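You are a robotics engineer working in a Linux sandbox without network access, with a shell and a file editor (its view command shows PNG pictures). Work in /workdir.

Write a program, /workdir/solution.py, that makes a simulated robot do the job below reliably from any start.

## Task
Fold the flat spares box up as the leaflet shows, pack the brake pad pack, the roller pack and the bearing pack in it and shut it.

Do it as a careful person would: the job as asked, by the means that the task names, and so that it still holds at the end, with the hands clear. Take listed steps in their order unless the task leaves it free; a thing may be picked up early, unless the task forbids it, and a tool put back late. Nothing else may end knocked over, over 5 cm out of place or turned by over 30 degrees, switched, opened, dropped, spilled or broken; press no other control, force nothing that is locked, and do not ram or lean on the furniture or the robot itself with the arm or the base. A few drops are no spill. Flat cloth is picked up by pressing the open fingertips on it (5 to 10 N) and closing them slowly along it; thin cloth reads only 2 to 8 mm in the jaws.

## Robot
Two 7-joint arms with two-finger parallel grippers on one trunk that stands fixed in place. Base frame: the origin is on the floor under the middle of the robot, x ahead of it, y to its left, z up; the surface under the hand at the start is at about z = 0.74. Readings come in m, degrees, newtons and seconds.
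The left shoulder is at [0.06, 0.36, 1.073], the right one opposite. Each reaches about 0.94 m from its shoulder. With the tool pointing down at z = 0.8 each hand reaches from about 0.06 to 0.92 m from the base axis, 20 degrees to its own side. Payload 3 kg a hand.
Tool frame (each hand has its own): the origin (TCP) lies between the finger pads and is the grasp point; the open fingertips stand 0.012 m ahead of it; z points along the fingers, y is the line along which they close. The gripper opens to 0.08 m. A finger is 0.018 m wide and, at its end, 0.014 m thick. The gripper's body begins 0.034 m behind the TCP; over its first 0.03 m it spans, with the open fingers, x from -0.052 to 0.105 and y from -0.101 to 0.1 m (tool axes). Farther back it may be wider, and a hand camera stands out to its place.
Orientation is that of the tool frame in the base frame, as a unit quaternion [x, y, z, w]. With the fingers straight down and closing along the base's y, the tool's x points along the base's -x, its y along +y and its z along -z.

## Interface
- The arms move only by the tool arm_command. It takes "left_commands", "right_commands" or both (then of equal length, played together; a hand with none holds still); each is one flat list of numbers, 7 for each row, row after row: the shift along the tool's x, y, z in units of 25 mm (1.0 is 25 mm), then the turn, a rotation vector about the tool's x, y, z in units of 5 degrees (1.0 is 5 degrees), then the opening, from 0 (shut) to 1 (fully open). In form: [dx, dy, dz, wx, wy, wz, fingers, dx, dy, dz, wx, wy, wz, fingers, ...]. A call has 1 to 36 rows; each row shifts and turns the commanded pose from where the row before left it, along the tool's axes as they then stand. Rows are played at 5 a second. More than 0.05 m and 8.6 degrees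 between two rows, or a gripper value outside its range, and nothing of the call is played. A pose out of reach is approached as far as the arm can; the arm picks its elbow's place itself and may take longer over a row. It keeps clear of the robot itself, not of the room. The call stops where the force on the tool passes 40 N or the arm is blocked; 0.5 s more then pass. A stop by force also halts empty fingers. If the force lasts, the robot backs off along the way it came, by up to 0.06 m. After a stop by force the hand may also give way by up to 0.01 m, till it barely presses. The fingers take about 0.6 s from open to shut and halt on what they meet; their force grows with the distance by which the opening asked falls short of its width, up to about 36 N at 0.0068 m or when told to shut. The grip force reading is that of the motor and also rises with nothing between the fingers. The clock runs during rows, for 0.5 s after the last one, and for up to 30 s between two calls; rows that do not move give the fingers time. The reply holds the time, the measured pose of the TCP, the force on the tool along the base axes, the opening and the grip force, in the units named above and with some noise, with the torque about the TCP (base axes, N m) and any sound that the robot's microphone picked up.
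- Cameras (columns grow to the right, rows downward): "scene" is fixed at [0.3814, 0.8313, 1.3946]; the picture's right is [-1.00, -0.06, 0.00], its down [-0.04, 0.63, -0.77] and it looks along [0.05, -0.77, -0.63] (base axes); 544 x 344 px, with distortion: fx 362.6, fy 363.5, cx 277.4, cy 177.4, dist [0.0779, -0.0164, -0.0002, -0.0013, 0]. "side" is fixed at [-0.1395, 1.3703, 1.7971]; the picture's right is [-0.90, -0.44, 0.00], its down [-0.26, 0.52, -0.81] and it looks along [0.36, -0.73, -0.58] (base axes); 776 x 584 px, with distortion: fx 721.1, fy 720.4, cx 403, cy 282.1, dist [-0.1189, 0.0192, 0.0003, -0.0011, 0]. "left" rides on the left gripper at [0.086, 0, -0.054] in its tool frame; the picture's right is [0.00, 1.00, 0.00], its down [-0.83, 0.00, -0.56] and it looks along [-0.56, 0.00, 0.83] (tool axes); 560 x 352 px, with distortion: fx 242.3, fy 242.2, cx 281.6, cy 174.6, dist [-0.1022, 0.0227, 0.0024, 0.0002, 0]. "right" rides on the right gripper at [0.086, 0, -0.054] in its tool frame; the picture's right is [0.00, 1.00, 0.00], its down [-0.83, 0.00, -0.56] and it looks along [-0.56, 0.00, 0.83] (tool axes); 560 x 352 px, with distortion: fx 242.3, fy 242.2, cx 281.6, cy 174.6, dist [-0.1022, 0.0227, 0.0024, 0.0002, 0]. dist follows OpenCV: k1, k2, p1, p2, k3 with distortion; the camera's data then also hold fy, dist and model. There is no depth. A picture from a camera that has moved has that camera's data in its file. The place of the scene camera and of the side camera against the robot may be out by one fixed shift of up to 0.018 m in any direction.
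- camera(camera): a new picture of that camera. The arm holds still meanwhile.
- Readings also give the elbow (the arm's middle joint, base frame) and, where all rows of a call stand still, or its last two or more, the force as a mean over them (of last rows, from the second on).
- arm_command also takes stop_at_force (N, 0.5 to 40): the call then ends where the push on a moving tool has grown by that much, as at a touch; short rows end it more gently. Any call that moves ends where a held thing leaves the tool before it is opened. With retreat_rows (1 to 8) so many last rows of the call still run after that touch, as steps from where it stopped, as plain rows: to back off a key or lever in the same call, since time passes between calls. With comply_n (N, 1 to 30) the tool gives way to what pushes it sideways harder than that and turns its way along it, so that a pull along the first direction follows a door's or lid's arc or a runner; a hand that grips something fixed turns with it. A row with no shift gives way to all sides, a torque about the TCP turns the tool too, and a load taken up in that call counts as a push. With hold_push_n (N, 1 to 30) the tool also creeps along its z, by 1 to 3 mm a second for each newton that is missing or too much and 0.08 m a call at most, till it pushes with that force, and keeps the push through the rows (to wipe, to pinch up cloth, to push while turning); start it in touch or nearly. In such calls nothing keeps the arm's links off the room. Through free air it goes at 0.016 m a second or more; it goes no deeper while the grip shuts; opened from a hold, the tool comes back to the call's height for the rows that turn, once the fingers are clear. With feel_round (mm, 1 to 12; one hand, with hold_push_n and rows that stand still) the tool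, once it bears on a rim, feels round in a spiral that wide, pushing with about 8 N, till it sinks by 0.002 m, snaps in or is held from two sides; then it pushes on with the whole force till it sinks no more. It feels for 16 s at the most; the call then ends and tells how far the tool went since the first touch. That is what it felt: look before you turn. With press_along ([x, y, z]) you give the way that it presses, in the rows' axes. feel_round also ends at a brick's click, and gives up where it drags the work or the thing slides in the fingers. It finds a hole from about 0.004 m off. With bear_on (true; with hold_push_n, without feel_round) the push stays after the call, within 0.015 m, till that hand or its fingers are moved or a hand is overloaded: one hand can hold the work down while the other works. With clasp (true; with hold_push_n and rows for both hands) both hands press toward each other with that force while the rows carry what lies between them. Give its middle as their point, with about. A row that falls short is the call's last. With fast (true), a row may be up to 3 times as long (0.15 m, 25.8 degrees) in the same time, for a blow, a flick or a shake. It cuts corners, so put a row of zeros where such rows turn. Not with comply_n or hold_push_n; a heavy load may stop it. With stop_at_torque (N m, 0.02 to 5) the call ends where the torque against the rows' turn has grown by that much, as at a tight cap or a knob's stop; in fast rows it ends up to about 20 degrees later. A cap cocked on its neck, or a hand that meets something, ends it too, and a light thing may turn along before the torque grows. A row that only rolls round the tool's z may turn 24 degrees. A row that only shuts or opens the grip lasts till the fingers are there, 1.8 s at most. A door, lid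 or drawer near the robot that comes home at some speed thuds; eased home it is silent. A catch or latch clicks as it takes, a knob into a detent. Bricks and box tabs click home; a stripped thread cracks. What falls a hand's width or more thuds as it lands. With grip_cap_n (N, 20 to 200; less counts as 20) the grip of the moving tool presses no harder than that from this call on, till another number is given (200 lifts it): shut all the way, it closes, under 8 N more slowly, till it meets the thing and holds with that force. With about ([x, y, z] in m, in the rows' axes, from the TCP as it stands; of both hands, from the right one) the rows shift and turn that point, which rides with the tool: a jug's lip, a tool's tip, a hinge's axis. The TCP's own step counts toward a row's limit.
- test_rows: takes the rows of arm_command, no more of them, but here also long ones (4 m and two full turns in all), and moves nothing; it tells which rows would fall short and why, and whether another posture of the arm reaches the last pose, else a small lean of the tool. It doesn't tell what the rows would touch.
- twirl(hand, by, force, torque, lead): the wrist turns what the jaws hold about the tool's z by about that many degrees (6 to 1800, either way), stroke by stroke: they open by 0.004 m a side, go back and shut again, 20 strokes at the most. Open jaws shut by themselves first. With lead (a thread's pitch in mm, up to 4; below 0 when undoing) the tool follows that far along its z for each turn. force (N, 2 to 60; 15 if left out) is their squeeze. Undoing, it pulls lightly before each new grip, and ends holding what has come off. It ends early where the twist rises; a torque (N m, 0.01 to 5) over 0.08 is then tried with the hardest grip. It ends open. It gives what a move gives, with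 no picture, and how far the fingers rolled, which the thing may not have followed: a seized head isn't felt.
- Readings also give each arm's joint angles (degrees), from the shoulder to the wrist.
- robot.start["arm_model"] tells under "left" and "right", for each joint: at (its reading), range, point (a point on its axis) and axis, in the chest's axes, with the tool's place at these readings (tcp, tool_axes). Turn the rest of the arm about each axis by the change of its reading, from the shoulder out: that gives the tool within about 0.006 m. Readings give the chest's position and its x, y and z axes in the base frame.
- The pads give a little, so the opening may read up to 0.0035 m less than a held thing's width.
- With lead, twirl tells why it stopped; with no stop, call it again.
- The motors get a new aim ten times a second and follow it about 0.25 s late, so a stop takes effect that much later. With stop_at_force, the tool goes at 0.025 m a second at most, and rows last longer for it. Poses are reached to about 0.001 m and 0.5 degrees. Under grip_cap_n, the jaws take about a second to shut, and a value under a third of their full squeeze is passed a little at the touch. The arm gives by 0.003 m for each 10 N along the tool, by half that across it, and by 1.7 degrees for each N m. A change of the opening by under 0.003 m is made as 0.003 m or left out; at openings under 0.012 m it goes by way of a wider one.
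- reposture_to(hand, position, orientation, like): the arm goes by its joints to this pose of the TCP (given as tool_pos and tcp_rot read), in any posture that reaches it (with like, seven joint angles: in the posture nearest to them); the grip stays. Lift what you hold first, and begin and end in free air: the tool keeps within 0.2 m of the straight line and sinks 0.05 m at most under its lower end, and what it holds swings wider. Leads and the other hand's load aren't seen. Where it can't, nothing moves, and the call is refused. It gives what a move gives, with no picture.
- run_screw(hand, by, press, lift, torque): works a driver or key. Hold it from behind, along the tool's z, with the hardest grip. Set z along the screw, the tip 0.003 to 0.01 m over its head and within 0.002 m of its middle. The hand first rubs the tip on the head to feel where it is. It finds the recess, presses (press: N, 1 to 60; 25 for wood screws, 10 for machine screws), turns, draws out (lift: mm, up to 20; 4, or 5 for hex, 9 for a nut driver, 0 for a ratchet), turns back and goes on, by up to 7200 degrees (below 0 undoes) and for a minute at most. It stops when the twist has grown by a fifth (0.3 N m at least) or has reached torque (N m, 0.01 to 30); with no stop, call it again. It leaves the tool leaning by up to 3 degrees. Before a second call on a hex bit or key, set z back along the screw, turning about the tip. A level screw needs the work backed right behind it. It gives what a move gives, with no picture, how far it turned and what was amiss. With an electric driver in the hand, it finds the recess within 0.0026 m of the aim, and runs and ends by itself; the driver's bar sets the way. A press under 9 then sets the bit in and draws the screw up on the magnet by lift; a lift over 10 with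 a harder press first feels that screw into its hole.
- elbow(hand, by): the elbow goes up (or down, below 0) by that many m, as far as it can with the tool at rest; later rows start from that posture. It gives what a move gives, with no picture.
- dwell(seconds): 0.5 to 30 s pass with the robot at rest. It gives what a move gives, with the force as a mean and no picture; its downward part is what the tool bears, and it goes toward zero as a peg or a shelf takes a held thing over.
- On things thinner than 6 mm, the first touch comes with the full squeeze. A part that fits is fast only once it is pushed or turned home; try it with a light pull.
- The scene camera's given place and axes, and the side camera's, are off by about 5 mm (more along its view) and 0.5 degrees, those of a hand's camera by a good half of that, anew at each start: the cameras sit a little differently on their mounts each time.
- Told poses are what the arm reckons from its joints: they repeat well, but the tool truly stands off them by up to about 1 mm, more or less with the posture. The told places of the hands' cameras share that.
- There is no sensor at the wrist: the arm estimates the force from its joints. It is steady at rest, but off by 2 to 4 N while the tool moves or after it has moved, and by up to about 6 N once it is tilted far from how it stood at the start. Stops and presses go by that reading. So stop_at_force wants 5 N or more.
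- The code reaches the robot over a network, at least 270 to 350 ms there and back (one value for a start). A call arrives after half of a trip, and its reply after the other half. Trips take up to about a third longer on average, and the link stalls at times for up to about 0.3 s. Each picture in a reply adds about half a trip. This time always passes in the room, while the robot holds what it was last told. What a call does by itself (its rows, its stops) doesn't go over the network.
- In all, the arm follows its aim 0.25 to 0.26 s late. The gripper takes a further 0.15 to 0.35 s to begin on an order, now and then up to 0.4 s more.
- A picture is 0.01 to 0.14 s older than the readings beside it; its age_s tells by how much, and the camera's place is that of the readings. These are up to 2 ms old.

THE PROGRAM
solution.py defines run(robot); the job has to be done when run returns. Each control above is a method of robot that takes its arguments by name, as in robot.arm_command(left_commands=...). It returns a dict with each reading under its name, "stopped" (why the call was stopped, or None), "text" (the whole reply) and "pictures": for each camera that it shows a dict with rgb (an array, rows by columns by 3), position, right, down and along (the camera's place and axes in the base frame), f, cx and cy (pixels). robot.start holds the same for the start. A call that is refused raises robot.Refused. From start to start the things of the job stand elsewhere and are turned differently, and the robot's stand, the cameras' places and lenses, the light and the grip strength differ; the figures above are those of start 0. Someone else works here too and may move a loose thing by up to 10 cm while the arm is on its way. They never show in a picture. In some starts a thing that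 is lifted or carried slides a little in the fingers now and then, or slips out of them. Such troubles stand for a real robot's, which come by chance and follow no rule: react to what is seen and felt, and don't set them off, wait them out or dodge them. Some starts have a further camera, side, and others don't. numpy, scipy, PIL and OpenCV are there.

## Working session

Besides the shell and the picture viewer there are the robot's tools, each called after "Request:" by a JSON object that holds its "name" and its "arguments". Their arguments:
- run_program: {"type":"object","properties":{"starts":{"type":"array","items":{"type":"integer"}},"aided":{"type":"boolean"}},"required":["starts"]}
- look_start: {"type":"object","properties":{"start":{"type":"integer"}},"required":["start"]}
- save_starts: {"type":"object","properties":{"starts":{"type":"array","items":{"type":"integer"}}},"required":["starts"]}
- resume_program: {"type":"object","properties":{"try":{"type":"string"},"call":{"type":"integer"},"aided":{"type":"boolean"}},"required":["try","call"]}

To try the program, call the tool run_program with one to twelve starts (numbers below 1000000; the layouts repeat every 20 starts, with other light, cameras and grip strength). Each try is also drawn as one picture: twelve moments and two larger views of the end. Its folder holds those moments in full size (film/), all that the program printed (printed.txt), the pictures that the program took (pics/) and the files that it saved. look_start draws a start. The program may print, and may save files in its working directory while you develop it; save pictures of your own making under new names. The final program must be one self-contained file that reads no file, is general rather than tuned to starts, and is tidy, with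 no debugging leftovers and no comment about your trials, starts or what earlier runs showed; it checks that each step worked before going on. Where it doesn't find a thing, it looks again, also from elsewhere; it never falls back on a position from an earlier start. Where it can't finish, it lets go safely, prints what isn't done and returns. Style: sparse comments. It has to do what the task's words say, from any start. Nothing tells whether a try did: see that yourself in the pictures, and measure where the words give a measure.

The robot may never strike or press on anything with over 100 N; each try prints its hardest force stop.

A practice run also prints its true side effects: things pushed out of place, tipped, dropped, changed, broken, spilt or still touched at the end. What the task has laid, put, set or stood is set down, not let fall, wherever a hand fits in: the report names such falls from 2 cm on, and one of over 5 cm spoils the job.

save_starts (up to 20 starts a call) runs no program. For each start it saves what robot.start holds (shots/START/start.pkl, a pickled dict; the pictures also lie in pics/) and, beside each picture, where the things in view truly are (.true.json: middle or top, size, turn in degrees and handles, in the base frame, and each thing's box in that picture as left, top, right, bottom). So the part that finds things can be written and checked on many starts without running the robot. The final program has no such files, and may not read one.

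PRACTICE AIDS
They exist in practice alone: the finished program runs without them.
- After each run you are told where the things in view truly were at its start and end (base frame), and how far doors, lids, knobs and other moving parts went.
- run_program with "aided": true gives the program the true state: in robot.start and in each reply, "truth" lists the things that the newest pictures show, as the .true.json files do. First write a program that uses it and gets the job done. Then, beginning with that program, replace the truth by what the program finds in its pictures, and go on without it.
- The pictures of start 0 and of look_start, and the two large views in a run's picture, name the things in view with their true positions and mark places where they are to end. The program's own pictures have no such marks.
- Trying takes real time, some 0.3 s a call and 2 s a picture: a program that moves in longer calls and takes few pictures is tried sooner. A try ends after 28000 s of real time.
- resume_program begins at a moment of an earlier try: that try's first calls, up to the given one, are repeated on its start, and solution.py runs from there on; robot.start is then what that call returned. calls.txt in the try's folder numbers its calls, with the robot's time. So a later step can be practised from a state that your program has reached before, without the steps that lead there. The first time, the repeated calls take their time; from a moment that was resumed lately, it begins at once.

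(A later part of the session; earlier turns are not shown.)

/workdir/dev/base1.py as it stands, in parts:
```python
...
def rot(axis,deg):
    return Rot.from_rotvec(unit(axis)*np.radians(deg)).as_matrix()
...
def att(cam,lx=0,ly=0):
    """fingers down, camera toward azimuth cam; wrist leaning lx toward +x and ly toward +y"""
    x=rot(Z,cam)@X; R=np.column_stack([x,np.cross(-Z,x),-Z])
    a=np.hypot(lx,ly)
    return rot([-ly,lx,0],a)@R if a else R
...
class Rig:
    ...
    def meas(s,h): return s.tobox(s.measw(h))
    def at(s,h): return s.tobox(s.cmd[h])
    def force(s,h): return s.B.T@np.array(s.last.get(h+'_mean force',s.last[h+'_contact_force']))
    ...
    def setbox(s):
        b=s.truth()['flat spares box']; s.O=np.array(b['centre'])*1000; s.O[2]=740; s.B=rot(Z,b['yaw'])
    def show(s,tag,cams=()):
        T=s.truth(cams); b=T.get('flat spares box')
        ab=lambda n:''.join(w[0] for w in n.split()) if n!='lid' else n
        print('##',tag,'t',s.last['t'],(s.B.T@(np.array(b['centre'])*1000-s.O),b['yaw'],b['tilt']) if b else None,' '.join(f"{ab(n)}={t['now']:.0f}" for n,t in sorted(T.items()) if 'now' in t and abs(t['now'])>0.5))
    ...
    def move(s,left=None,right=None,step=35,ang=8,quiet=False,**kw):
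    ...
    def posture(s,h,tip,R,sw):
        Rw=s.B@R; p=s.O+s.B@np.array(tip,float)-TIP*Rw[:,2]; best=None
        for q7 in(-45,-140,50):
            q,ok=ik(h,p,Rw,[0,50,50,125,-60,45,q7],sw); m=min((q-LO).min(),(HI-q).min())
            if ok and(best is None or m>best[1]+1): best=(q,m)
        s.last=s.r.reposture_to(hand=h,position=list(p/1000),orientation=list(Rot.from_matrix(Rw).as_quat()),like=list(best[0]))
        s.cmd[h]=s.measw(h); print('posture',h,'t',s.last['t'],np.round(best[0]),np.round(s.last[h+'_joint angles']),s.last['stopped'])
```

Request:
{"name": "run_program", "arguments": {"starts": [2], "aided": true}}

```text
start 2: the program ran to its end; ended at 49 s after 25 calls; force stops 0; side effects: none; picture: runs/018_start2/film.png
truly, at the start (base frame, m): flat spares box middle [0.449, 0.109, 0.741], turned -1.0 degrees; brake pad pack middle [0.438, -0.238, 0.75], turned -107.0 degrees; flat spares box inside top [0.449, 0.111, 0.743], turned -1.0 degrees; roller pack middle [0.619, -0.097, 0.75], turned -84.0 degrees; bearing pack middle [0.553, -0.288, 0.749], turned -136.0 degrees; leaflet middle [0.822, 0.07, 0.873], turned -86.0 degrees; flat spares box right side middle [0.568, 0.108, 0.741], turned to 0.0 degrees (shut 90.0, open 0.0); flat spares box right back ear middle [0.569, 0.221, 0.741], turned to 0.0 degrees (shut 90.0, open 0.0); flat spares box right front ear middle [0.566, -0.004, 0.741], turned to -0.0 degrees (shut 90.0, open 0.0); flat spares box right lid wing middle [0.559, 0.333, 0.741], turned to 0.0 degrees (shut 90.0, open 0.0); flat spares box inner wall middle [0.448, -0.063, 0.741], turned to -0.0 degrees (shut 90.0, open 0.0); flat spares box back wall middle [0.451, 0.223, 0.741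], turned to -0.0 degrees (shut 90.0, open 0.0); flat spares box wall top middle [0.448, -0.034, 0.741], turned to -0.0 degrees (shut 90.0, open 0.0); flat spares box front wall middle [0.448, -0.004, 0.741], turned to -0.0 degrees (shut 90.0, open 0.0); flat spares box lid middle [0.452, 0.331, 0.741], turned to 0.0 degrees (shut 90.0, open 0.0); flat spares box left front ear middle [0.33, -0.002, 0.741], turned to -0.0 degrees (shut 90.0, open 0.0)
truly, at the end (base frame, m): flat spares box middle [0.455, 0.113, 0.741], turned 2.0 degrees; brake pad pack middle [0.438, -0.238, 0.75], turned -107.0 degrees; flat spares box inside top [0.454, 0.114, 0.743], turned 2.0 degrees; roller pack middle [0.619, -0.097, 0.75], turned -84.0 degrees; bearing pack middle [0.553, -0.288, 0.749], turned -136.0 degrees; flat spares box left side middle [0.336, 0.108, 0.742], turned to 2.1 degrees (shut 90.0, open 0.0); flat spares box right side middle [0.573, 0.117, 0.743], turned to 3.9 degrees (shut 90.0, open 0.0); flat spares box left front ear middle [0.341, -0.004, 0.742], turned to -0.1 degrees (shut 90.0, open 0.0); flat spares box right back ear middle [0.568, 0.229, 0.743], turned to -0.0 degrees (shut 90.0, open 0.0); flat spares box back wall middle [0.45, 0.226, 0.741], turned to -0.0 degrees (shut 90.0, open 0.0); flat spares box front wall middle [0.459, -0.001, 0.742], turned to 0.0 degrees (shut 90.0, open 0.0); flat spares box wall top middle [0.46, -0.03, 0.742], turned to -0.0 degrees (shut 90.0, open 0.0); flat spares box right front ear middle [0.576, 0.004, 0.743], turned to -0.0 degrees (shut 90.0, open 0.0); flat spares box left back ear middle [0.333, 0.221, 0.742], turned to -0.1 degrees (shut 90.0, open 0.0); flat spares box inner wall middle [0.461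, -0.06, 0.742], turned to 0.0 degrees (shut 90.0, open 0.0); flat spares box right lid wing middle [0.554, 0.341, 0.742], turned to 0.3 degrees (shut 90.0, open 0.0)
truly, parts that move: flat spares box right side turns from 90 (shut) to 0 (open) degrees: 0 at the start, 0 to 3.9 on the way, 3.9 at the end; flat spares box right back ear turns from 90 (shut) to 0 (open) degrees: 0 at the start, 0 to 0 on the way, -0 at the end; flat spares box right front ear turns from 90 (shut) to 0 (open) degrees: -0 at the start, -0 to -0 on the way, -0 at the end; flat spares box right lid wing turns from 90 (shut) to 0 (open) degrees: 0 at the start, 0 to 0.3 on the way, 0.3 at the end; flat spares box inner wall turns from 90 (shut) to 0 (open) degrees: -0 at the start, -0 to -0 on the way, 0 at the end; flat spares box back wall turns from 90 (shut) to 0 (open) degrees: -0 at the start, -1.7 to -0 on the way, -0 at the end; flat spares box wall top turns from 90 (shut) to 0 (open) degrees: -0 at the start, -0 to -0 on the way, -0 at the end; flat spares box front wall turns from 90 (shut) to 0 (open) degrees: -0 at the start, -0 to -0 on the way, 0 at the end
posture left t 3.5 [-75.  49.  92. 132. -48.  58. -45.] [-75.  47.  92. 132. -47.  57. -46.] None
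posture right t 7.1 [-48.  40.  96. 144. -50.  44.  -4.] [-48.  39.  96. 144. -50.  44.  -4.] None
{'left': np.float64(0.839823241588423), 'right': np.float64(0.5785627836179383)}
[2.  2.8]
146.5 [1.8 4.2] F [ 4.5 -0.1  6.5] [-6.3  2.2  6.4]
146.0 [2.3 3.6] F [ 4.4 -0.6  6.1] [-5.9  1.8  6.6]
145.5 [2.  3.4] F [ 4.8 -0.6  6.3] [-7.3  1.4  6.3]
145.0 [1.7 3.1] F [ 5.  -1.1  6.6] [-7.1  1.7  6.8]
144.5 [2.2 3.2] F [ 4.6 -0.9  6.5] [-7.3  0.2  7.1]
144.0 [1.9 3.6] F [ 4.8 -1.4  6.3] [-7.2  0.2  6.9]
143.5 [1.9 3.2] F [ 4.9 -1.7  6.6] [-6.9  1.4  7.2]
143.0 [2.4 3.2] F [ 4.8 -1.4  6.6] [-7.  -0.2  7.5]
142.5 [2.4 3.3] F [ 5.3 -1.7  6.2] [-7.1 -0.3  7.3]
142.0 [2.1 3.2] F [ 5.5 -1.3  6.5] [-5.9  1.   6.5]
141.5 [2.1 3.4] F [ 5.5 -0.9  6.3] [-6.5 -0.8  6.7]
## 10 t 27.4 (array([-1., -0.,  8.]), 0.0, 0) bw=-1
[2.  3.1] [ 6.9  1.2 -1.9] [-6.5 -0.6 -1.4]
## 30 t 29.1 (array([-1.,  2., 24.]), 0.0, 1) bw=-2 ls=2 rs=2
[6.5 7.8] [16.5  3.8 -0.6] [-15.7  -3.6  -1. ]
## 70 t 31.3 (array([5.9, 4.1, 1. ]), 2.0, 0) ls=2 rs=4
[-1.  -0.3] [-1.4 -1.9 -0.6] [ 0.7  0.3 -0.1]
## 95 t 33.1 (array([5.9, 4.1, 1. ]), 2.0, 0) ls=2 rs=4
[-0.3 -1. ] [-1.6 -0.4 -0.5] [ 0.9  0.6 -0.2]
## 120 t 34.9 (array([5.9, 4.1, 1. ]), 2.0, 0) ls=2 rs=4
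[ 0.  -0.9] [-0.1  0.1 -1. ] [-0.2  0.8  0.5]
## 140 t 36.5 (array([5.9, 4.1, 1. ]), 2.0, 0) ls=2 rs=4
[-1.1 -0.7] [-0.4  1.3  0.2] [0.2 3.6 1.3]
## released t 49.0 (array([5.9, 4.1, 1. ]), 2.0, 0) ls=2 rs=4
```

```bash
cd /workdir; cat > /tmp/e.py <<'E'
SG={'left':1,'right':-1}
def run(robot):
    g=Rig(robot); g.setbox()
    gap=76; lev={h:0 for h in SG}
    def pad(h,x,z,roll=-3.5):
        sg=SG[h]; R=rot(Y,-sg*roll)@att(90*sg,0,20*sg); yy=R[:,1]*np.sign(R[0,1]*sg)
        return np.array([sg*x,sg*38,z+lev[h]])-yy*gap/2-8.5*R[:,0],R,gap/80
    both=lambda pts,**kw:g.move(**{h:[pad(h,*p) for p in pts] for h in SG},quiet=True,**kw)
    err=lambda:np.array([(g.meas(h)[0]-g.at(h)[0])[0]*SG[h] for h in SG])
    g.posture('left',[100,120,220],att(90,0,10),50); g.posture('right',[-100,-100,200],att(-90,0,-10),40)
    both([(153,60),(153,7)]); both([(153,-2),(153,-2)],step=3)
    for h in SG: lev[h]=g.meas(h)[0][2]-pad(h,153,0)[0][2]
    print(lev,g.force('left'),g.force('right'))
    both([(153,-0.7),(141,-0.7)],step=2); print(err(),g.force('left'),g.force('right'))
    def arc(th):
        r=53.5-np.interp(th,[70,95],[0,11]); c,s=np.cos(np.radians(th)),np.sin(np.radians(th))
        z=1.2+r*s-1.4*c; roll=np.degrees(np.arcsin((z-3)/81)) if th<=36 else np.interp(th,[36,85],[20.5,-3.5])
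        return 91.5-np.interp(th,[0,36,70,95],[4.5,4.5,3,2])+r*c+1.4*s,z-np.interp(th,[90,140],[0,1.5]),roll
    for a,b in[(0,12),(12,24),(24,36),(36,70),(70,95),(95,120),(120,138)]:
        both([arc(t) for t in np.linspace(a,b,2+(b-a)//(3 if a<30 else 6))[1:]]); g.show(b); print(err(),g.force('left'),g.force('right'))
    g.last=robot.dwell(seconds=8)
    both([arc(t) for t in range(135,95,-8)]+[(96,45),(108,50),(108,90)],step=8); g.show('released')
E
cat dev/base1.py /tmp/e.py > solution.py
```

```text
(no output)
```

Request:
{"name": "run_program", "arguments": {"starts": [2], "aided": true}}

```text
start 2: the program ran to its end; ended at 39 s after 14 calls; force stops 0; side effects: none; picture: runs/019_start2/film.png
truly, at the start (base frame, m): flat spares box middle [0.449, 0.109, 0.741], turned -1.0 degrees; brake pad pack middle [0.438, -0.238, 0.75], turned -107.0 degrees; flat spares box inside top [0.449, 0.111, 0.743], turned -1.0 degrees; roller pack middle [0.619, -0.097, 0.75], turned -84.0 degrees; bearing pack middle [0.553, -0.288, 0.749], turned -136.0 degrees; leaflet middle [0.822, 0.07, 0.873], turned -86.0 degrees; flat spares box right side middle [0.568, 0.108, 0.741], turned to 0.0 degrees (shut 90.0, open 0.0); flat spares box right back ear middle [0.569, 0.221, 0.741], turned to 0.0 degrees (shut 90.0, open 0.0); flat spares box right front ear middle [0.566, -0.004, 0.741], turned to -0.0 degrees (shut 90.0, open 0.0); flat spares box right lid wing middle [0.559, 0.333, 0.741], turned to 0.0 degrees (shut 90.0, open 0.0); flat spares box inner wall middle [0.448, -0.063, 0.741], turned to -0.0 degrees (shut 90.0, open 0.0); flat spares box back wall middle [0.451, 0.223, 0.741], turned to -0.0 degrees (shut 90.0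, open 0.0); flat spares box wall top middle [0.448, -0.034, 0.741], turned to -0.0 degrees (shut 90.0, open 0.0); flat spares box front wall middle [0.448, -0.004, 0.741], turned to -0.0 degrees (shut 90.0, open 0.0); flat spares box lid middle [0.452, 0.331, 0.741], turned to 0.0 degrees (shut 90.0, open 0.0); flat spares box left front ear middle [0.33, -0.002, 0.741], turned to -0.0 degrees (shut 90.0, open 0.0)
truly, at the end (base frame, m): flat spares box middle [0.446, 0.109, 0.741], turned 0.0 degrees; brake pad pack middle [0.438, -0.238, 0.75], turned -107.0 degrees; flat spares box inside top [0.446, 0.111, 0.743], turned 0.0 degrees; roller pack middle [0.619, -0.097, 0.75], turned -84.0 degrees; bearing pack middle [0.553, -0.288, 0.749], turned -136.0 degrees; flat spares box right side middle [0.564, 0.109, 0.742], turned to 0.0 degrees (shut 90.0, open 0.0); flat spares box left side middle [0.328, 0.109, 0.742], turned to 0.0 degrees (shut 90.0, open 0.0); flat spares box right back ear middle [0.564, 0.222, 0.742], turned to 0.0 degrees (shut 90.0, open 0.0); flat spares box left front ear middle [0.328, -0.003, 0.742], turned to 0.0 degrees (shut 90.0, open 0.0); flat spares box front wall middle [0.446, -0.004, 0.742], turned to 0.0 degrees (shut 90.0, open 0.0); flat spares box back wall middle [0.446, 0.223, 0.741], turned to 0.0 degrees (shut 90.0, open 0.0); flat spares box wall top middle [0.446, -0.034, 0.742], turned to -0.0 degrees (shut 90.0, open 0.0); flat spares box right front ear middle [0.564, -0.003, 0.742], turned to 0.0 degrees (shut 90.0, open 0.0); flat spares box left back ear middle [0.328, 0.222, 0.742], turned to 0.0 degrees (shut 90.0, open 0.0); flat spares box inner wall middle [0.446, -0.063, 0.741], turned to -0.0 degrees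 (shut 90.0, open 0.0); flat spares box right lid wing middle [0.553, 0.334, 0.742], turned to 0.0 degrees (shut 90.0, open 0.0)
truly, parts that move: flat spares box right side turns from 90 (shut) to 0 (open) degrees: 0 at the start, 0 to 11.5 on the way, 0 at the end; flat spares box right back ear turns from 90 (shut) to 0 (open) degrees: 0 at the start, 0 to 0 on the way, 0 at the end; flat spares box right front ear turns from 90 (shut) to 0 (open) degrees: -0 at the start, -0 to -0 on the way, 0 at the end; flat spares box right lid wing turns from 90 (shut) to 0 (open) degrees: 0 at the start, 0 to 0 on the way, 0 at the end; flat spares box inner wall turns from 90 (shut) to 0 (open) degrees: -0 at the start, -0 to -0 on the way, -0 at the end; flat spares box back wall turns from 90 (shut) to 0 (open) degrees: -0 at the start, -0 to -0 on the way, 0 at the end; flat spares box wall top turns from 90 (shut) to 0 (open) degrees: -0 at the start, -0 to -0 on the way, -0 at the end; flat spares box front wall turns from 90 (shut) to 0 (open) degrees: -0 at the start, -0 to -0 on the way, 0 at the end
posture left t 3.5 [-75.  49.  92. 132. -48.  58. -45.] [-75.  47.  92. 132. -47.  57. -46.] None
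posture right t 7.1 [-48.  40.  96. 144. -50.  44.  -4.] [-48.  39.  96. 144. -50.  44.  -4.] None
{'left': np.float64(0.7908371220011796), 'right': np.float64(0.641261189095256)} [-3.4  0.6  7.3] [2.4 2.1 6.8]
[3.  2.3] [7.2 0.2 0. ] [-4.6 -0.5  3.5]
## 12 t 15.6 (array([-1.,  1.,  1.]), 0.0, 0) ls=11 rs=12
[2.7 3.2] [7.  2.4 0.3] [-7.6 -0.8  2.6]
## 24 t 17.4 (array([-1., -0.,  1.]), 0.0, 0) 
[-0.1  0.2] [ 1.6 -1.6  5.4] [-0.6 -0.1  2.9]
## 36 t 19.3 (array([-1., -0.,  1.]), 0.0, 0) 
[1.3 1.6] [ 5.3 -1.2  7.4] [-1.6  1.5  4.9]
## 70 t 21.3 (array([-3. , -0.1,  1. ]), 0.0, 0) 
[ 0.  -0.1] [0.8 0.1 0.7] [1.4 2.  0.8]
## 95 t 23.2 (array([-3. , -0.1,  1. ]), 0.0, 0) 
[-0.8  0.2] [-0.8 -0.1  0.3] [1.1 0.5 0.1]
## 120 t 25.0 (array([-3. , -0.1,  1. ]), 0.0, 0) 
[-0.5  0.2] [-2.   0.4 -1.2] [-0.3 -0.3  1.1]
## 138 t 26.6 (array([-3. , -0.1,  1. ]), 0.0, 0) 
[-0.6 -0.4] [-0.2 -0.3 -1. ] [1.4 2.  1.6]
## released t 39.0 (array([-3. , -0.1,  1. ]), 0.0, 0)
```

```bash
cd /workdir; ls; ls dev runs; cat dev/base1.py
```

```text
dev
pics
runs
shots
solution.py
start0
dev:
base0.py
base1.py
model.py
plan.py
vis0.py

runs:
002_start2
003_start2
004_start2
005_start2
006_start2
007_start2
008_start2
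009_start2
010_start2
011_start2
012_start2
013_start2
014_start2
015_start2
016_start2
017_start2
018_start2
019_start2
import numpy as np, json, pickle
from scipy.spatial.transform import Rotation as Rot, Slerp
from PIL import Image
np.set_printoptions(precision=1,suppress=True,linewidth=160)
TIP=12
def unit(v):
    v=np.asarray(v,float); return v/np.linalg.norm(v)
def rot(axis,deg):
    return Rot.from_rotvec(unit(axis)*np.radians(deg)).as_matrix()
X,Y,Z=np.eye(3)
def att(cam,lx=0,ly=0):
    """fingers down, camera toward azimuth cam; wrist leaning lx toward +x and ly toward +y"""
    x=rot(Z,cam)@X; R=np.column_stack([x,np.cross(-Z,x),-Z])
    a=np.hypot(lx,ly)
    return rot([-ly,lx,0],a)@R if a else R
def T_(R=np.eye(3),p=(0,0,0)):
    T=np.eye(4); T[:3,:3]=R; T[:3,3]=p; return T
def dh(a,d,al,th):
    ca,sa,c,s=np.cos(al),np.sin(al),np.cos(th),np.sin(th)
    return np.array([[c,-s,0,a],[s*ca,c*ca,-sa,-d*sa],[s*sa,c*sa,ca,d*ca],[0,0,0,1]])
H=np.pi/2
DH=[(0,0,0),(0,0,-H),(0,316,H),(82.5,0,H),(-82.5,384,-H),(0,0,H),(88,0,H)]
LO=np.array([-164,-99,-164,6,-164,-33,-209.]); HI=np.array([164,99,164,174,164,179,119.])
def panda(q): return np.radians([q[0],q[1],q[2],-q[3],q[4],180-q[5],q[6]+45])
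HAND=T_(rot(Z,135),[0,0,207]); MIR=np.diag([1.,-1,1,1])
SH={'left':np.array([60,360,1073.]),'right':np.array([60,-360,1073.])}
def frames(h,q):
    T=T_(p=SH['right']); F=[]
    for (a,d,al),th in zip(DH,panda(q)): T=T@dh(a,d,al,th); F.append(T)
    F.append(T@HAND)
    return [MIR@f@MIR for f in F] if h=='left' else F
def swivel(h,F):
    """0: elbow up, positive: outward"""
    w=unit(F[4][:3,3]-SH[h]); e=F[3][:3,3]-SH[h]; u=unit(Z-w*w[2]); o=np.cross(u,w)*(1 if h=='left' else -1)
    return np.degrees(np.arctan2(e@o,e@u))
def ik(h,p,R,q0,sw=None,it=60):
    q=np.array(q0,float); s=-1 if h=='left' else 1; sg=s*np.array([1,1,1,-1,1,-1,1])
    for k in range(it):
        F=frames(h,q); T=F[-1]
        e=np.r_[(p-T[:3,3])/300,Rot.from_matrix(R@T[:3,:3].T).as_rotvec()]
        J=np.array([np.r_[np.cross(f[:3,2],T[:3,3]-f[:3,3])/300,f[:3,2]]*g for f,g in zip(F[:7],sg)]).T
        if sw is not None:
            s0=swivel(h,F); js=[(swivel(h,frames(h,q+0.01*np.eye(7)[i]))-s0)/0.01 if i<4 else 0 for i in range(7)]
            J=np.vstack([J,np.array(js)*0.3]); e=np.r_[e,0.3*np.radians((sw-s0+180)%360-180)]
        if np.abs(e).max()<2e-4: break
        dq=np.degrees(J.T@np.linalg.solve(J@J.T+1e-4*np.eye(len(e)),e)); dq*=min(1,15/np.abs(dq).max())
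        q=np.clip(q+dq,LO,HI)
    return q,np.abs(e).max()<2e-3
class Rig:
    # mm, box frame
    def __init__(s,robot):
        s.r=robot; s.last=robot.start; s.cmd={}; s.g={}; s.O=np.zeros(3); s.B=np.eye(3)
        for h in('left','right'):
            s.cmd[h]=s.measw(h); s.g[h]=min(1,robot.start[h+'_finger_gap']/0.08)
    def measw(s,h):
        return np.array(s.last[h+'_tool_pos'],float)*1000,Rot.from_quat(s.last[h+'_tcp_rot']).as_matrix()
    def tobox(s,pose):
        p,R=pose; return s.B.T@(p+R[:,2]*TIP-s.O),s.B.T@R
    def meas(s,h): return s.tobox(s.measw(h))
    def at(s,h): return s.tobox(s.cmd[h])
    def force(s,h): return s.B.T@np.array(s.last.get(h+'_mean force',s.last[h+'_contact_force']))
    def truth(s,cams=()):
        for c in cams: s.last={**s.last,**s.r.camera(camera=c)}
        return {t['name'].replace('flat spares box ',''):t for t in s.last.get('truth',[])}
    def setbox(s):
        b=s.truth()['flat spares box']; s.O=np.array(b['centre'])*1000; s.O[2]=740; s.B=rot(Z,b['yaw'])
    def show(s,tag,cams=()):
        T=s.truth(cams); b=T.get('flat spares box')
        ab=lambda n:''.join(w[0] for w in n.split()) if n!='lid' else n
        print('##',tag,'t',s.last['t'],(s.B.T@(np.array(b['centre'])*1000-s.O),b['yaw'],b['tilt']) if b else None,' '.join(f"{ab(n)}={t['now']:.0f}" for n,t in sorted(T.items()) if 'now' in t and abs(t['now'])>0.5))
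    def rows(s,h,wps,step,ang):
        p0,R0=s.at(h); out=[]; g=s.g[h]
        for w in wps:
            p=np.asarray(w[0],float) if w[0] is not None else p0; R=w[1] if len(w)>1 and w[1] is not None else R0
            if len(w)>2 and w[2] is not None: g=w[2]
            rv=Rot.from_matrix(R0.T@R).as_rotvec()
            n=int(max(1,np.ceil(np.linalg.norm(p-p0)/step-1e-6),np.ceil(np.degrees(np.linalg.norm(rv))/ang-1e-6)))
            for k in range(1,n+1): out.append((p0+(p-p0)*k/n,R0@Rot.from_rotvec(rv*k/n).as_matrix(),g))
            p0,R0=p,R
        return out
    def move(s,left=None,right=None,step=35,ang=8,quiet=False,**kw):
        P={h:s.rows(h,w,step,ang) for h,w in(('left',left),('right',right)) if w}
        n=max(len(v) for v in P.values())
        for h in P: P[h]+=[P[h][-1]]*(n-len(P[h]))
        for k in range(0,n,36):
            a={}
            for h in P:
                rows=[]; p0,R0=s.cmd[h]
                for p,R,g in P[h][k:k+36]:
                    R=s.B@R; p=s.O+s.B@p-R[:,2]*TIP
                    rows+=list(R0.T@(p-p0)/25)+list(np.degrees(Rot.from_matrix(R0.T@R).as_rotvec())/5)+[g]; p0,R0=p,R
                s.cmd[h]=(p0,R0); s.g[h]=g; a[h+'_commands']=[float(x) for x in rows]
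            s.last=s.r.arm_command(**a,**kw)
            extra=[l for l in s.last['text'].split('\n') if l.split(':')[0] not in s.last and 'joints allow' not in l]
            for h in P:
                m=s.meas(h); c=s.at(h)
                if not quiet: print(h[0],'t',s.last['t'],'at',m[0],'err',m[0]-c[0],np.degrees(Rot.from_matrix(m[1]@c[1].T).as_rotvec()),'F',s.force(h),'gap %.1f'%(s.last[h+'_finger_gap']*1000),'sw %.0f'%swivel(h,frames(h,s.last[h+'_joint angles'])))
                if s.last['stopped'] or 'hold_push_n' in kw or 'comply_n' in kw or 'out of reach' in s.last['text']: s.cmd[h]=s.measw(h)
            if extra or (s.last['stopped'] and 'as was asked' not in s.last['stopped']): print('   >>',s.last['stopped'],extra)
            if s.last['stopped']: break
        return s.last
    def by(s,h,d,**kw):
        return s.move(**{h:[(s.at(h)[0]+np.array(d,float),)]},**kw)
    def posture(s,h,tip,R,sw):
        Rw=s.B@R; p=s.O+s.B@np.array(tip,float)-TIP*Rw[:,2]; best=None
        for q7 in(-45,-140,50):
            q,ok=ik(h,p,Rw,[0,50,50,125,-60,45,q7],sw); m=min((q-LO).min(),(HI-q).min())
            if ok and(best is None or m>best[1]+1): best=(q,m)
        s.last=s.r.reposture_to(hand=h,position=list(p/1000),orientation=list(Rot.from_matrix(Rw).as_quat()),like=list(best[0]))
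        s.cmd[h]=s.measw(h); print('posture',h,'t',s.last['t'],np.round(best[0]),np.round(s.last[h+'_joint angles']),s.last['stopped'])
```

```bash
cd /workdir; cat dev/model.py; cat dev/plan.py; cat /tmp/e.py
```

```text
"""Offline kinematic + collision model (mm). Only for planning; built from my own measurements."""
import numpy as np, pickle, cv2, mujoco
from scipy.spatial.transform import Rotation as Rot
from scipy.spatial import ConvexHull
X,Y,Z=np.eye(3)
def unit(v):
    v=np.asarray(v,float); return v/np.linalg.norm(v)
def rot(axis,deg): return Rot.from_rotvec(unit(axis)*np.radians(deg)).as_matrix()
def T_(R=np.eye(3),p=(0,0,0)):
    T=np.eye(4); T[:3,:3]=R; T[:3,3]=p; return T
def dh(a,d,al,th):
    ca,sa,c,s=np.cos(al),np.sin(al),np.cos(th),np.sin(th)
    return np.array([[c,-s,0,a],[s*ca,c*ca,-sa,-d*sa],[s*sa,c*sa,ca,d*ca],[0,0,0,1]])
H=np.pi/2
DH=[(0,0,0),(0,0,-H),(0,316,H),(82.5,0,H),(-82.5,384,-H),(0,0,H),(88,0,H)]
LO=np.array([-164,-99,-164,6,-164,-33,-209.]); HI=np.array([164,99,164,174,164,179,119.])
def panda(q): return np.radians([q[0],q[1],q[2],-q[3],q[4],180-q[5],q[6]+45])
HAND=T_(rot(Z,135),[0,0,207]); MIR=np.diag([1.,-1,1,1])
SH={'left':np.array([60,360,1073.]),'right':np.array([60,-360,1073.])}
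def frames(h,q):
    T=T_(p=SH['right']); F=[]
    for (a,d,al),th in zip(DH,panda(q)): T=T@dh(a,d,al,th); F.append(T)
    F.append(T@HAND)
    return [MIR@f@MIR for f in F] if h=='left' else F
def swivel(h,F):
    """0: elbow up, positive: outward"""
    w=unit(F[4][:3,3]-SH[h]); e=F[3][:3,3]-SH[h]; u=unit(Z-w*w[2]); o=np.cross(u,w)*(1 if h=='left' else -1)
    return np.degrees(np.arctan2(e@o,e@u))
def ik(h,p,R,q0,sw=None,it=60):
    q=np.array(q0,float); s=-1 if h=='left' else 1; sg=s*np.array([1,1,1,-1,1,-1,1])
    for k in range(it):
        F=frames(h,q); T=F[-1]
        e=np.r_[(p-T[:3,3])/300,Rot.from_matrix(R@T[:3,:3].T).as_rotvec()]
        J=np.array([np.r_[np.cross(f[:3,2],T[:3,3]-f[:3,3])/300,f[:3,2]]*g for f,g in zip(F[:7],sg)]).T
        if sw is not None:
            s0=swivel(h,F); js=[(swivel(h,frames(h,q+0.01*np.eye(7)[i]))-s0)/0.01 if i<4 else 0 for i in range(7)]
            J=np.vstack([J,np.array(js)*0.3]); e=np.r_[e,0.3*np.radians((sw-s0+180)%360-180)]
        if np.abs(e).max()<2e-4: break
        dq=np.degrees(J.T@np.linalg.solve(J@J.T+1e-4*np.eye(len(e)),e)); dq*=min(1,15/np.abs(dq).max())
        q=np.clip(q+dq,LO,HI)
    return q,np.abs(e).max()<2e-3
def cyl(a,b,r,n=12):
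    a,b=np.array(a,float),np.array(b,float); d=unit(b-a); u=unit(np.cross(d,[0.3,0.5,0.8])); v=np.cross(d,u)
    t=np.arange(n)*2*np.pi/n; c=(np.cos(t)[:,None]*u+np.sin(t)[:,None]*v)*r
    return np.vstack([a+c,b+c])
def boxp(x,y,z): return np.array([[a,b,c] for a in x for b in y for c in z],float)
def cat(*a): return np.vstack(a)
# (name, frame index, points)
def arm_shapes(h):
    S=[('sh',1,cyl([0,0,-100],[0,0,100],62)),('upper',2,cyl([0,0,-280],[0,0,-40],60)),
       ('elb',3,cyl([0,0,-100],[0,0,100],58)),('elb2',2,cat(cyl([0,0,-110],[0,0,-60],58),cyl([82,0,0],[82,100,0],55))),
       ('fore0',3,cat(cyl([0,0,0],[0,0,100],55),cyl([-82,80,0],[-82,125,0],57))),('fore',4,cat(cyl([0,0,-265],[0,0,-200],57),cyl([0,25,-150],[0,25,-140],45))),
       ('plate',4,cat(cyl([0,30,-170],[0,30,-160],42),cyl([0,60,0],[0,112,0],46))),('w5',4,cyl([0,25,0],[0,125,0],52)),
       ('w6',5,cat(cyl([0,0,-35],[0,0,50],48),cyl([88,-30,0],[88,40,0],44))),('w6b',5,cyl([88,-52,0],[88,80,0],45)),
       ('l7',6,cyl([0,0,52],[0,0,92],44)),('l7b',6,cyl([0,0,90],[0,0,107],32)),
       ('grip',6,boxp([30,92],[-22,22],[62,92])@rot(Z,45).T),
       ('body',7,cat(boxp([-20,20],[-97,97],[-35]),boxp([-27,27],[-102,102],[-47]),boxp([-31,31],[-60,60],[-95]),boxp([-20,20],[-97,97],[-112]))),
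       ('cable',7,boxp([-6,6],[-95,95],[-128,-110])),
       ('block',7,boxp([-52,-30],[-18,18],[-45,-90])),
       ('cam',7,boxp([-14,14],[-20,20],[-28,0])@np.array([[.827,0,.562],[0,1,0],[-.562,0,.827]])+[86,0,-54]),
       ('stalk',7,cyl([30,0,-97],[90,0,-72],6,6))]
    F=cat(boxp([-9,9],[0,13.5],[12]),boxp([-10.5,10.5],[0,26],[-22,-40]))
    if h=='left': S=[(n,i,P*[1,-1,1]) for n,i,P in S]
    return S+[('f1',8,F),('f2',9,F*[1,-1,1])]
# box: name, parent, hinge point, axis, outline (flat frame)
def mir(P): return [(-x,y) for x,y in P]
def sym(P): return P+mir(P)[::-1]
EAR=[(94.5,83.5),(143.3,83.5),(143.3,122),(132.5,142.5),(94.5,142.5)]
WING=[(87.5,146),(96,147.5),(106,153),(115,163),(133,196),(133,279),(87.5,296.5)]
PAN=[('base',None,None,None,sym([(91.5,-86.5),(91.5,86.5)])),
 ('rs','base',(91.5,0),-Y,[(91.5,-83.5),(145,-83.5),(145,83.5),(91.5,83.5)]),
 ('ls','base',(-91.5,0),Y,mir([(91.5,-83.5),(145,-83.5),(145,83.5),(91.5,83.5)])),
 ('rbe','rs',(0,83.5),X,EAR),('lbe','ls',(0,83.5),X,mir(EAR)),
 ('rfe','rs',(0,-83.5),-X,[(x,-y) for x,y in EAR]),('lfe','ls',(0,-83.5),-X,[(-x,-y) for x,y in EAR]),
 ('fw','base',(0,-86.5),-X,sym([(92.5,-86.5),(92.5,-139.8)])),
 ('wt','fw',(0,-139.8),-X,sym([(88,-139.8),(88,-146.5)])),
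 ('iw','wt',(0,-146.5),-X,sym([(88,-146.5),(86,-198.5)])),
 ('bw','base',(0,86.5),X,sym([(92.5,86.5),(92.5,139.5)])),
 ('lid','bw',(0,139.5),X,sym([(88,139.5),(88,303.5)])),
 ('rlw','lid',(87.5,0),-Y,WING),('llw','lid',(-87.5,0),Y,mir(WING)),
 ('lf','lid',(0,303.5),X,sym([(82.5,303.5),(71,348.5)]))]
TH=2.8
def panel_T(ang,TB=np.eye(4)):
    T={}
    for n,par,hp,ax,_ in PAN:
        if par is None: T[n]=TB; continue
        R=rot(ax,ang.get(n,0)); c=np.array([*hp,TH/2]); T[n]=T[par]@T_(R,c-R@c)
    return T
def panel_pts(o): return np.array([[x,y,z] for x,y in o for z in(0,TH)],float)
def leaflet_pts():
    return cat(boxp([-210,210],[-96],[0]),boxp([-210,210],[38,44],[265]),boxp([-100,100],[96],[0]))
from scipy.optimize import nnls
def cdist(A,B):
    c=A.mean(0); A=A-c; B=B-c; w=1e5
    M=np.zeros((5,len(A)+len(B))); M[:3,:len(A)]=A.T; M[:3,len(A):]=-B.T; M[3,:len(A)]=w; M[4,len(A):]=w
    x,_=nnls(M,[0,0,0,w,w],maxiter=500); return float(np.linalg.norm(M[:3]@x))
class World:
    def __init__(s):
        s.shapes=[(h[0]+'.'+n,h,i,P) for h in('left','right') for n,i,P in arm_shapes(h)]
        s.shapes+=[('B.'+p[0],'box',p[0],panel_pts(p[4])) for p in PAN]
        s.shapes+=[('E.leaflet','leaf',0,leaflet_pts()),('E.table','table',0,boxp([260,1100],[-450,900],[700,740]))]
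        s.hull=[ConvexHull(x[3]) for x in s.shapes]
        xml='<mujoco><asset>'+''.join(f'<mesh name="m{i}" vertex="{" ".join("%.5f"%v for v in (x[3]/1000).ravel())}"/>' for i,x in enumerate(s.shapes))+'</asset><worldbody>'
        xml+=''.join(f'<body mocap="true"><geom type="mesh" mesh="m{i}"/></body>' for i in range(len(s.shapes)))+'</worldbody></mujoco>'
        s.m=mujoco.MjModel.from_xml_string(xml); s.d=mujoco.MjData(s.m); s.names=[x[0] for x in s.shapes]
    def set(s,q,gap,ang,TB,TL):
        F={}
        for h in q:
            f=frames(h,q[h]); F[h]=f+[f[7]@T_(p=[0,gap[h]/2,0]),f[7]@T_(p=[0,-gap[h]/2,0])]
        F['box']=panel_T(ang,TB); F['leaf']=[TL]; F['table']=[np.eye(4)]
        s.T=[F[x[1]][x[2]] for x in s.shapes]
        s.d.mocap_pos[:]=[T[:3,3]/1000 for T in s.T]; s.d.mocap_quat[:]=np.roll(Rot.from_matrix([T[:3,:3] for T in s.T]).as_quat(),1,axis=1)
        mujoco.mj_kinematics(s.m,s.d)
    def dists(s,A,B,lim=60):
        out=[]; gp=s.d.geom_xpos; rb=s.m.geom_rbound
        for i,a in enumerate(s.names):
            if a[0] not in A: continue
            for j,b in enumerate(s.names):
                if b[0] not in B or np.linalg.norm(gp[i]-gp[j])-rb[i]-rb[j]>lim/1000: continue
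                d=cdist(s.world(i),s.world(j))
                if d<lim-1e-3: out.append((round(d,1),a,b))
        return sorted(out)
    def world(s,i): return s.shapes[i][3]@s.T[i][:3,:3].T+s.T[i][:3,3]
    def render(s,eye,at,f=900,size=(640,480),skip=()):
        W,Hh=size; al=unit(np.array(at,float)-eye); r=unit(np.cross(al,Z if abs(al[2])<0.99 else X)); dn=np.cross(al,r)
        img=np.full((Hh,W,3),225,np.uint8); zb=np.zeros((Hh,W)); U,V=np.meshgrid((np.arange(W)-W/2)/f,(np.arange(Hh)-Hh/2)/f); C=np.array([r,dn,al]); idb=np.full((Hh,W),-1)
        for i,n in enumerate(s.names):
            if n in skip or n[2:] in skip: continue
            P=(s.world(i)-eye)@C.T
            if P[:,2].min()<20: continue
            uv=P[:,:2]/P[:,2:]*f+[W/2,Hh/2]; col=np.array({'l':(150,200,255),'r':(255,170,170),'B':(215,165,100),'E':(170,190,170)}[n[0]])
            for t,eq in zip(s.hull[i].simplices,s.hull[i].equations):
                nn=C@s.T[i][:3,:3]@eq[:3]; dd=nn@P[t[0]]
                if dd>=0: continue
                x0,y0=np.maximum(np.floor(uv[t].min(0)).astype(int),0); x1,y1=np.minimum(np.ceil(uv[t].max(0)).astype(int)+1,[W,Hh])
                if x1<=x0 or y1<=y0: continue
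                m=np.zeros((y1-y0,x1-x0),np.uint8); cv2.fillConvexPoly(m,np.round((uv[t]-[x0,y0])*16).astype(np.int32),1,8,4)
                iz=np.minimum((nn[0]*U[y0:y1,x0:x1]+nn[1]*V[y0:y1,x0:x1]+nn[2])/dd,1/P[t,2].min()); k=(m>0)&(iz>zb[y0:y1,x0:x1])
                zb[y0:y1,x0:x1][k]=iz[k]; img[y0:y1,x0:x1][k]=col*(0.62+0.38*nn@unit([-0.4,-0.7,-0.6])); idb[y0:y1,x0:x1][k]=i
        e=(idb!=np.roll(idb,1,0))|(idb!=np.roll(idb,1,1)); img[e]=40
        return img
import sys; sys.path.insert(0,'/workdir/dev')
from model import *
from PIL import Image
W=World()
def att(cam,lx=0,ly=0):
    x=rot(Z,cam)@X; R=np.column_stack([x,np.cross(-Z,x),-Z]); a=np.hypot(lx,ly)
    return rot([-ly,lx,0],a)@R if a else R
def solve(h,TB,tip,R,sw):
    Rw=TB[:3,:3]@R; p=TB[:3,:3]@np.array(tip,float)+TB[:3,3]-12*Rw[:,2]; best=None
    for q7 in(-45,-140,50):
        q,ok=ik(h,p,Rw,[60,40,-30,120,40,55,q7],sw)
        m=min((q-LO).min(),(HI-q).min())
        if ok and(best is None or m>best[1]+1): best=(q,m)
        if best and best[1]>15: break
    return best
def check(TB,L,R,ang={},TL=T_(rot(Z,-90),[715,250,740]),show=None,tag='',nb=3):
    """L,R: (tip,att,gap,swivel)"""
    q={}; gap={}
    for h,a in(('left',L),('right',R)):
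        b=solve(h,TB,a[0],a[1],a[3])
        if b is None: print(tag,h,'no IK'); return
        q[h]=b[0]; gap[h]=a[2]
    W.set(q,gap,ang,TB,TL)
    print(tag,'qL',np.round(q['left']).astype(int),'qR',np.round(q['right']).astype(int)); print('    arms',W.dists('l','r',80)[:2],'env',[d for d in W.dists('lr','E',40) if '.f' not in d[1] or 'leaf' in d[2]][:2],'box',[d for d in W.dists('lr','B',15) if d[1][2:] not in('f1','f2')][:nb])
    if show is not None: show.append(views(TB))
def views(TB):
    c=TB[:3,3]+[0,0,80]
    return np.hstack([W.render(c+e,c,f=900,size=(520,440),skip=('sh','upper','E.table','E.leaflet')) for e in([1000,0,350],[100,1000,350],[-10,0,1200])])
def save(show): Image.fromarray(np.vstack(show)).save('/tmp/a.png')
SG={'left':1,'right':-1}
def run(robot):
    g=Rig(robot); g.setbox()
    gap=76; lev={h:0 for h in SG}
    def pad(h,x,z,roll=-3.5):
        sg=SG[h]; R=rot(Y,-sg*roll)@att(90*sg,0,20*sg); yy=R[:,1]*np.sign(R[0,1]*sg)
        return np.array([sg*x,sg*38,z+lev[h]])-yy*gap/2-8.5*R[:,0],R,gap/80
    both=lambda pts,**kw:g.move(**{h:[pad(h,*p) for p in pts] for h in SG},quiet=True,**kw)
    err=lambda:np.array([(g.meas(h)[0]-g.at(h)[0])[0]*SG[h] for h in SG])
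    g.posture('left',[100,120,220],att(90,0,10),50); g.posture('right',[-100,-100,200],att(-90,0,-10),40)
    both([(153,60),(153,7)]); both([(153,-2),(153,-2)],step=3)
    for h in SG: lev[h]=g.meas(h)[0][2]-pad(h,153,0)[0][2]
    print(lev,g.force('left'),g.force('right'))
    both([(153,-0.7),(141,-0.7)],step=2); print(err(),g.force('left'),g.force('right'))
    def arc(th):
        r=53.5-np.interp(th,[70,95],[0,11]); c,s=np.cos(np.radians(th)),np.sin(np.radians(th))
        z=1.2+r*s-1.4*c; roll=np.degrees(np.arcsin((z-3)/81)) if th<=36 else np.interp(th,[36,85],[20.5,-3.5])
        return 91.5-np.interp(th,[0,36,70,95],[4.5,4.5,3,2])+r*c+1.4*s,z-np.interp(th,[90,140],[0,1.5]),roll
    for a,b in[(0,12),(12,24),(24,36),(36,70),(70,95),(95,120),(120,138)]:
        both([arc(t) for t in np.linspace(a,b,2+(b-a)//(3 if a<30 else 6))[1:]]); g.show(b); print(err(),g.force('left'),g.force('right'))
    g.last=robot.dwell(seconds=8)
    both([arc(t) for t in range(135,95,-8)]+[(96,45),(108,50),(108,90)],step=8); g.show('released')
```

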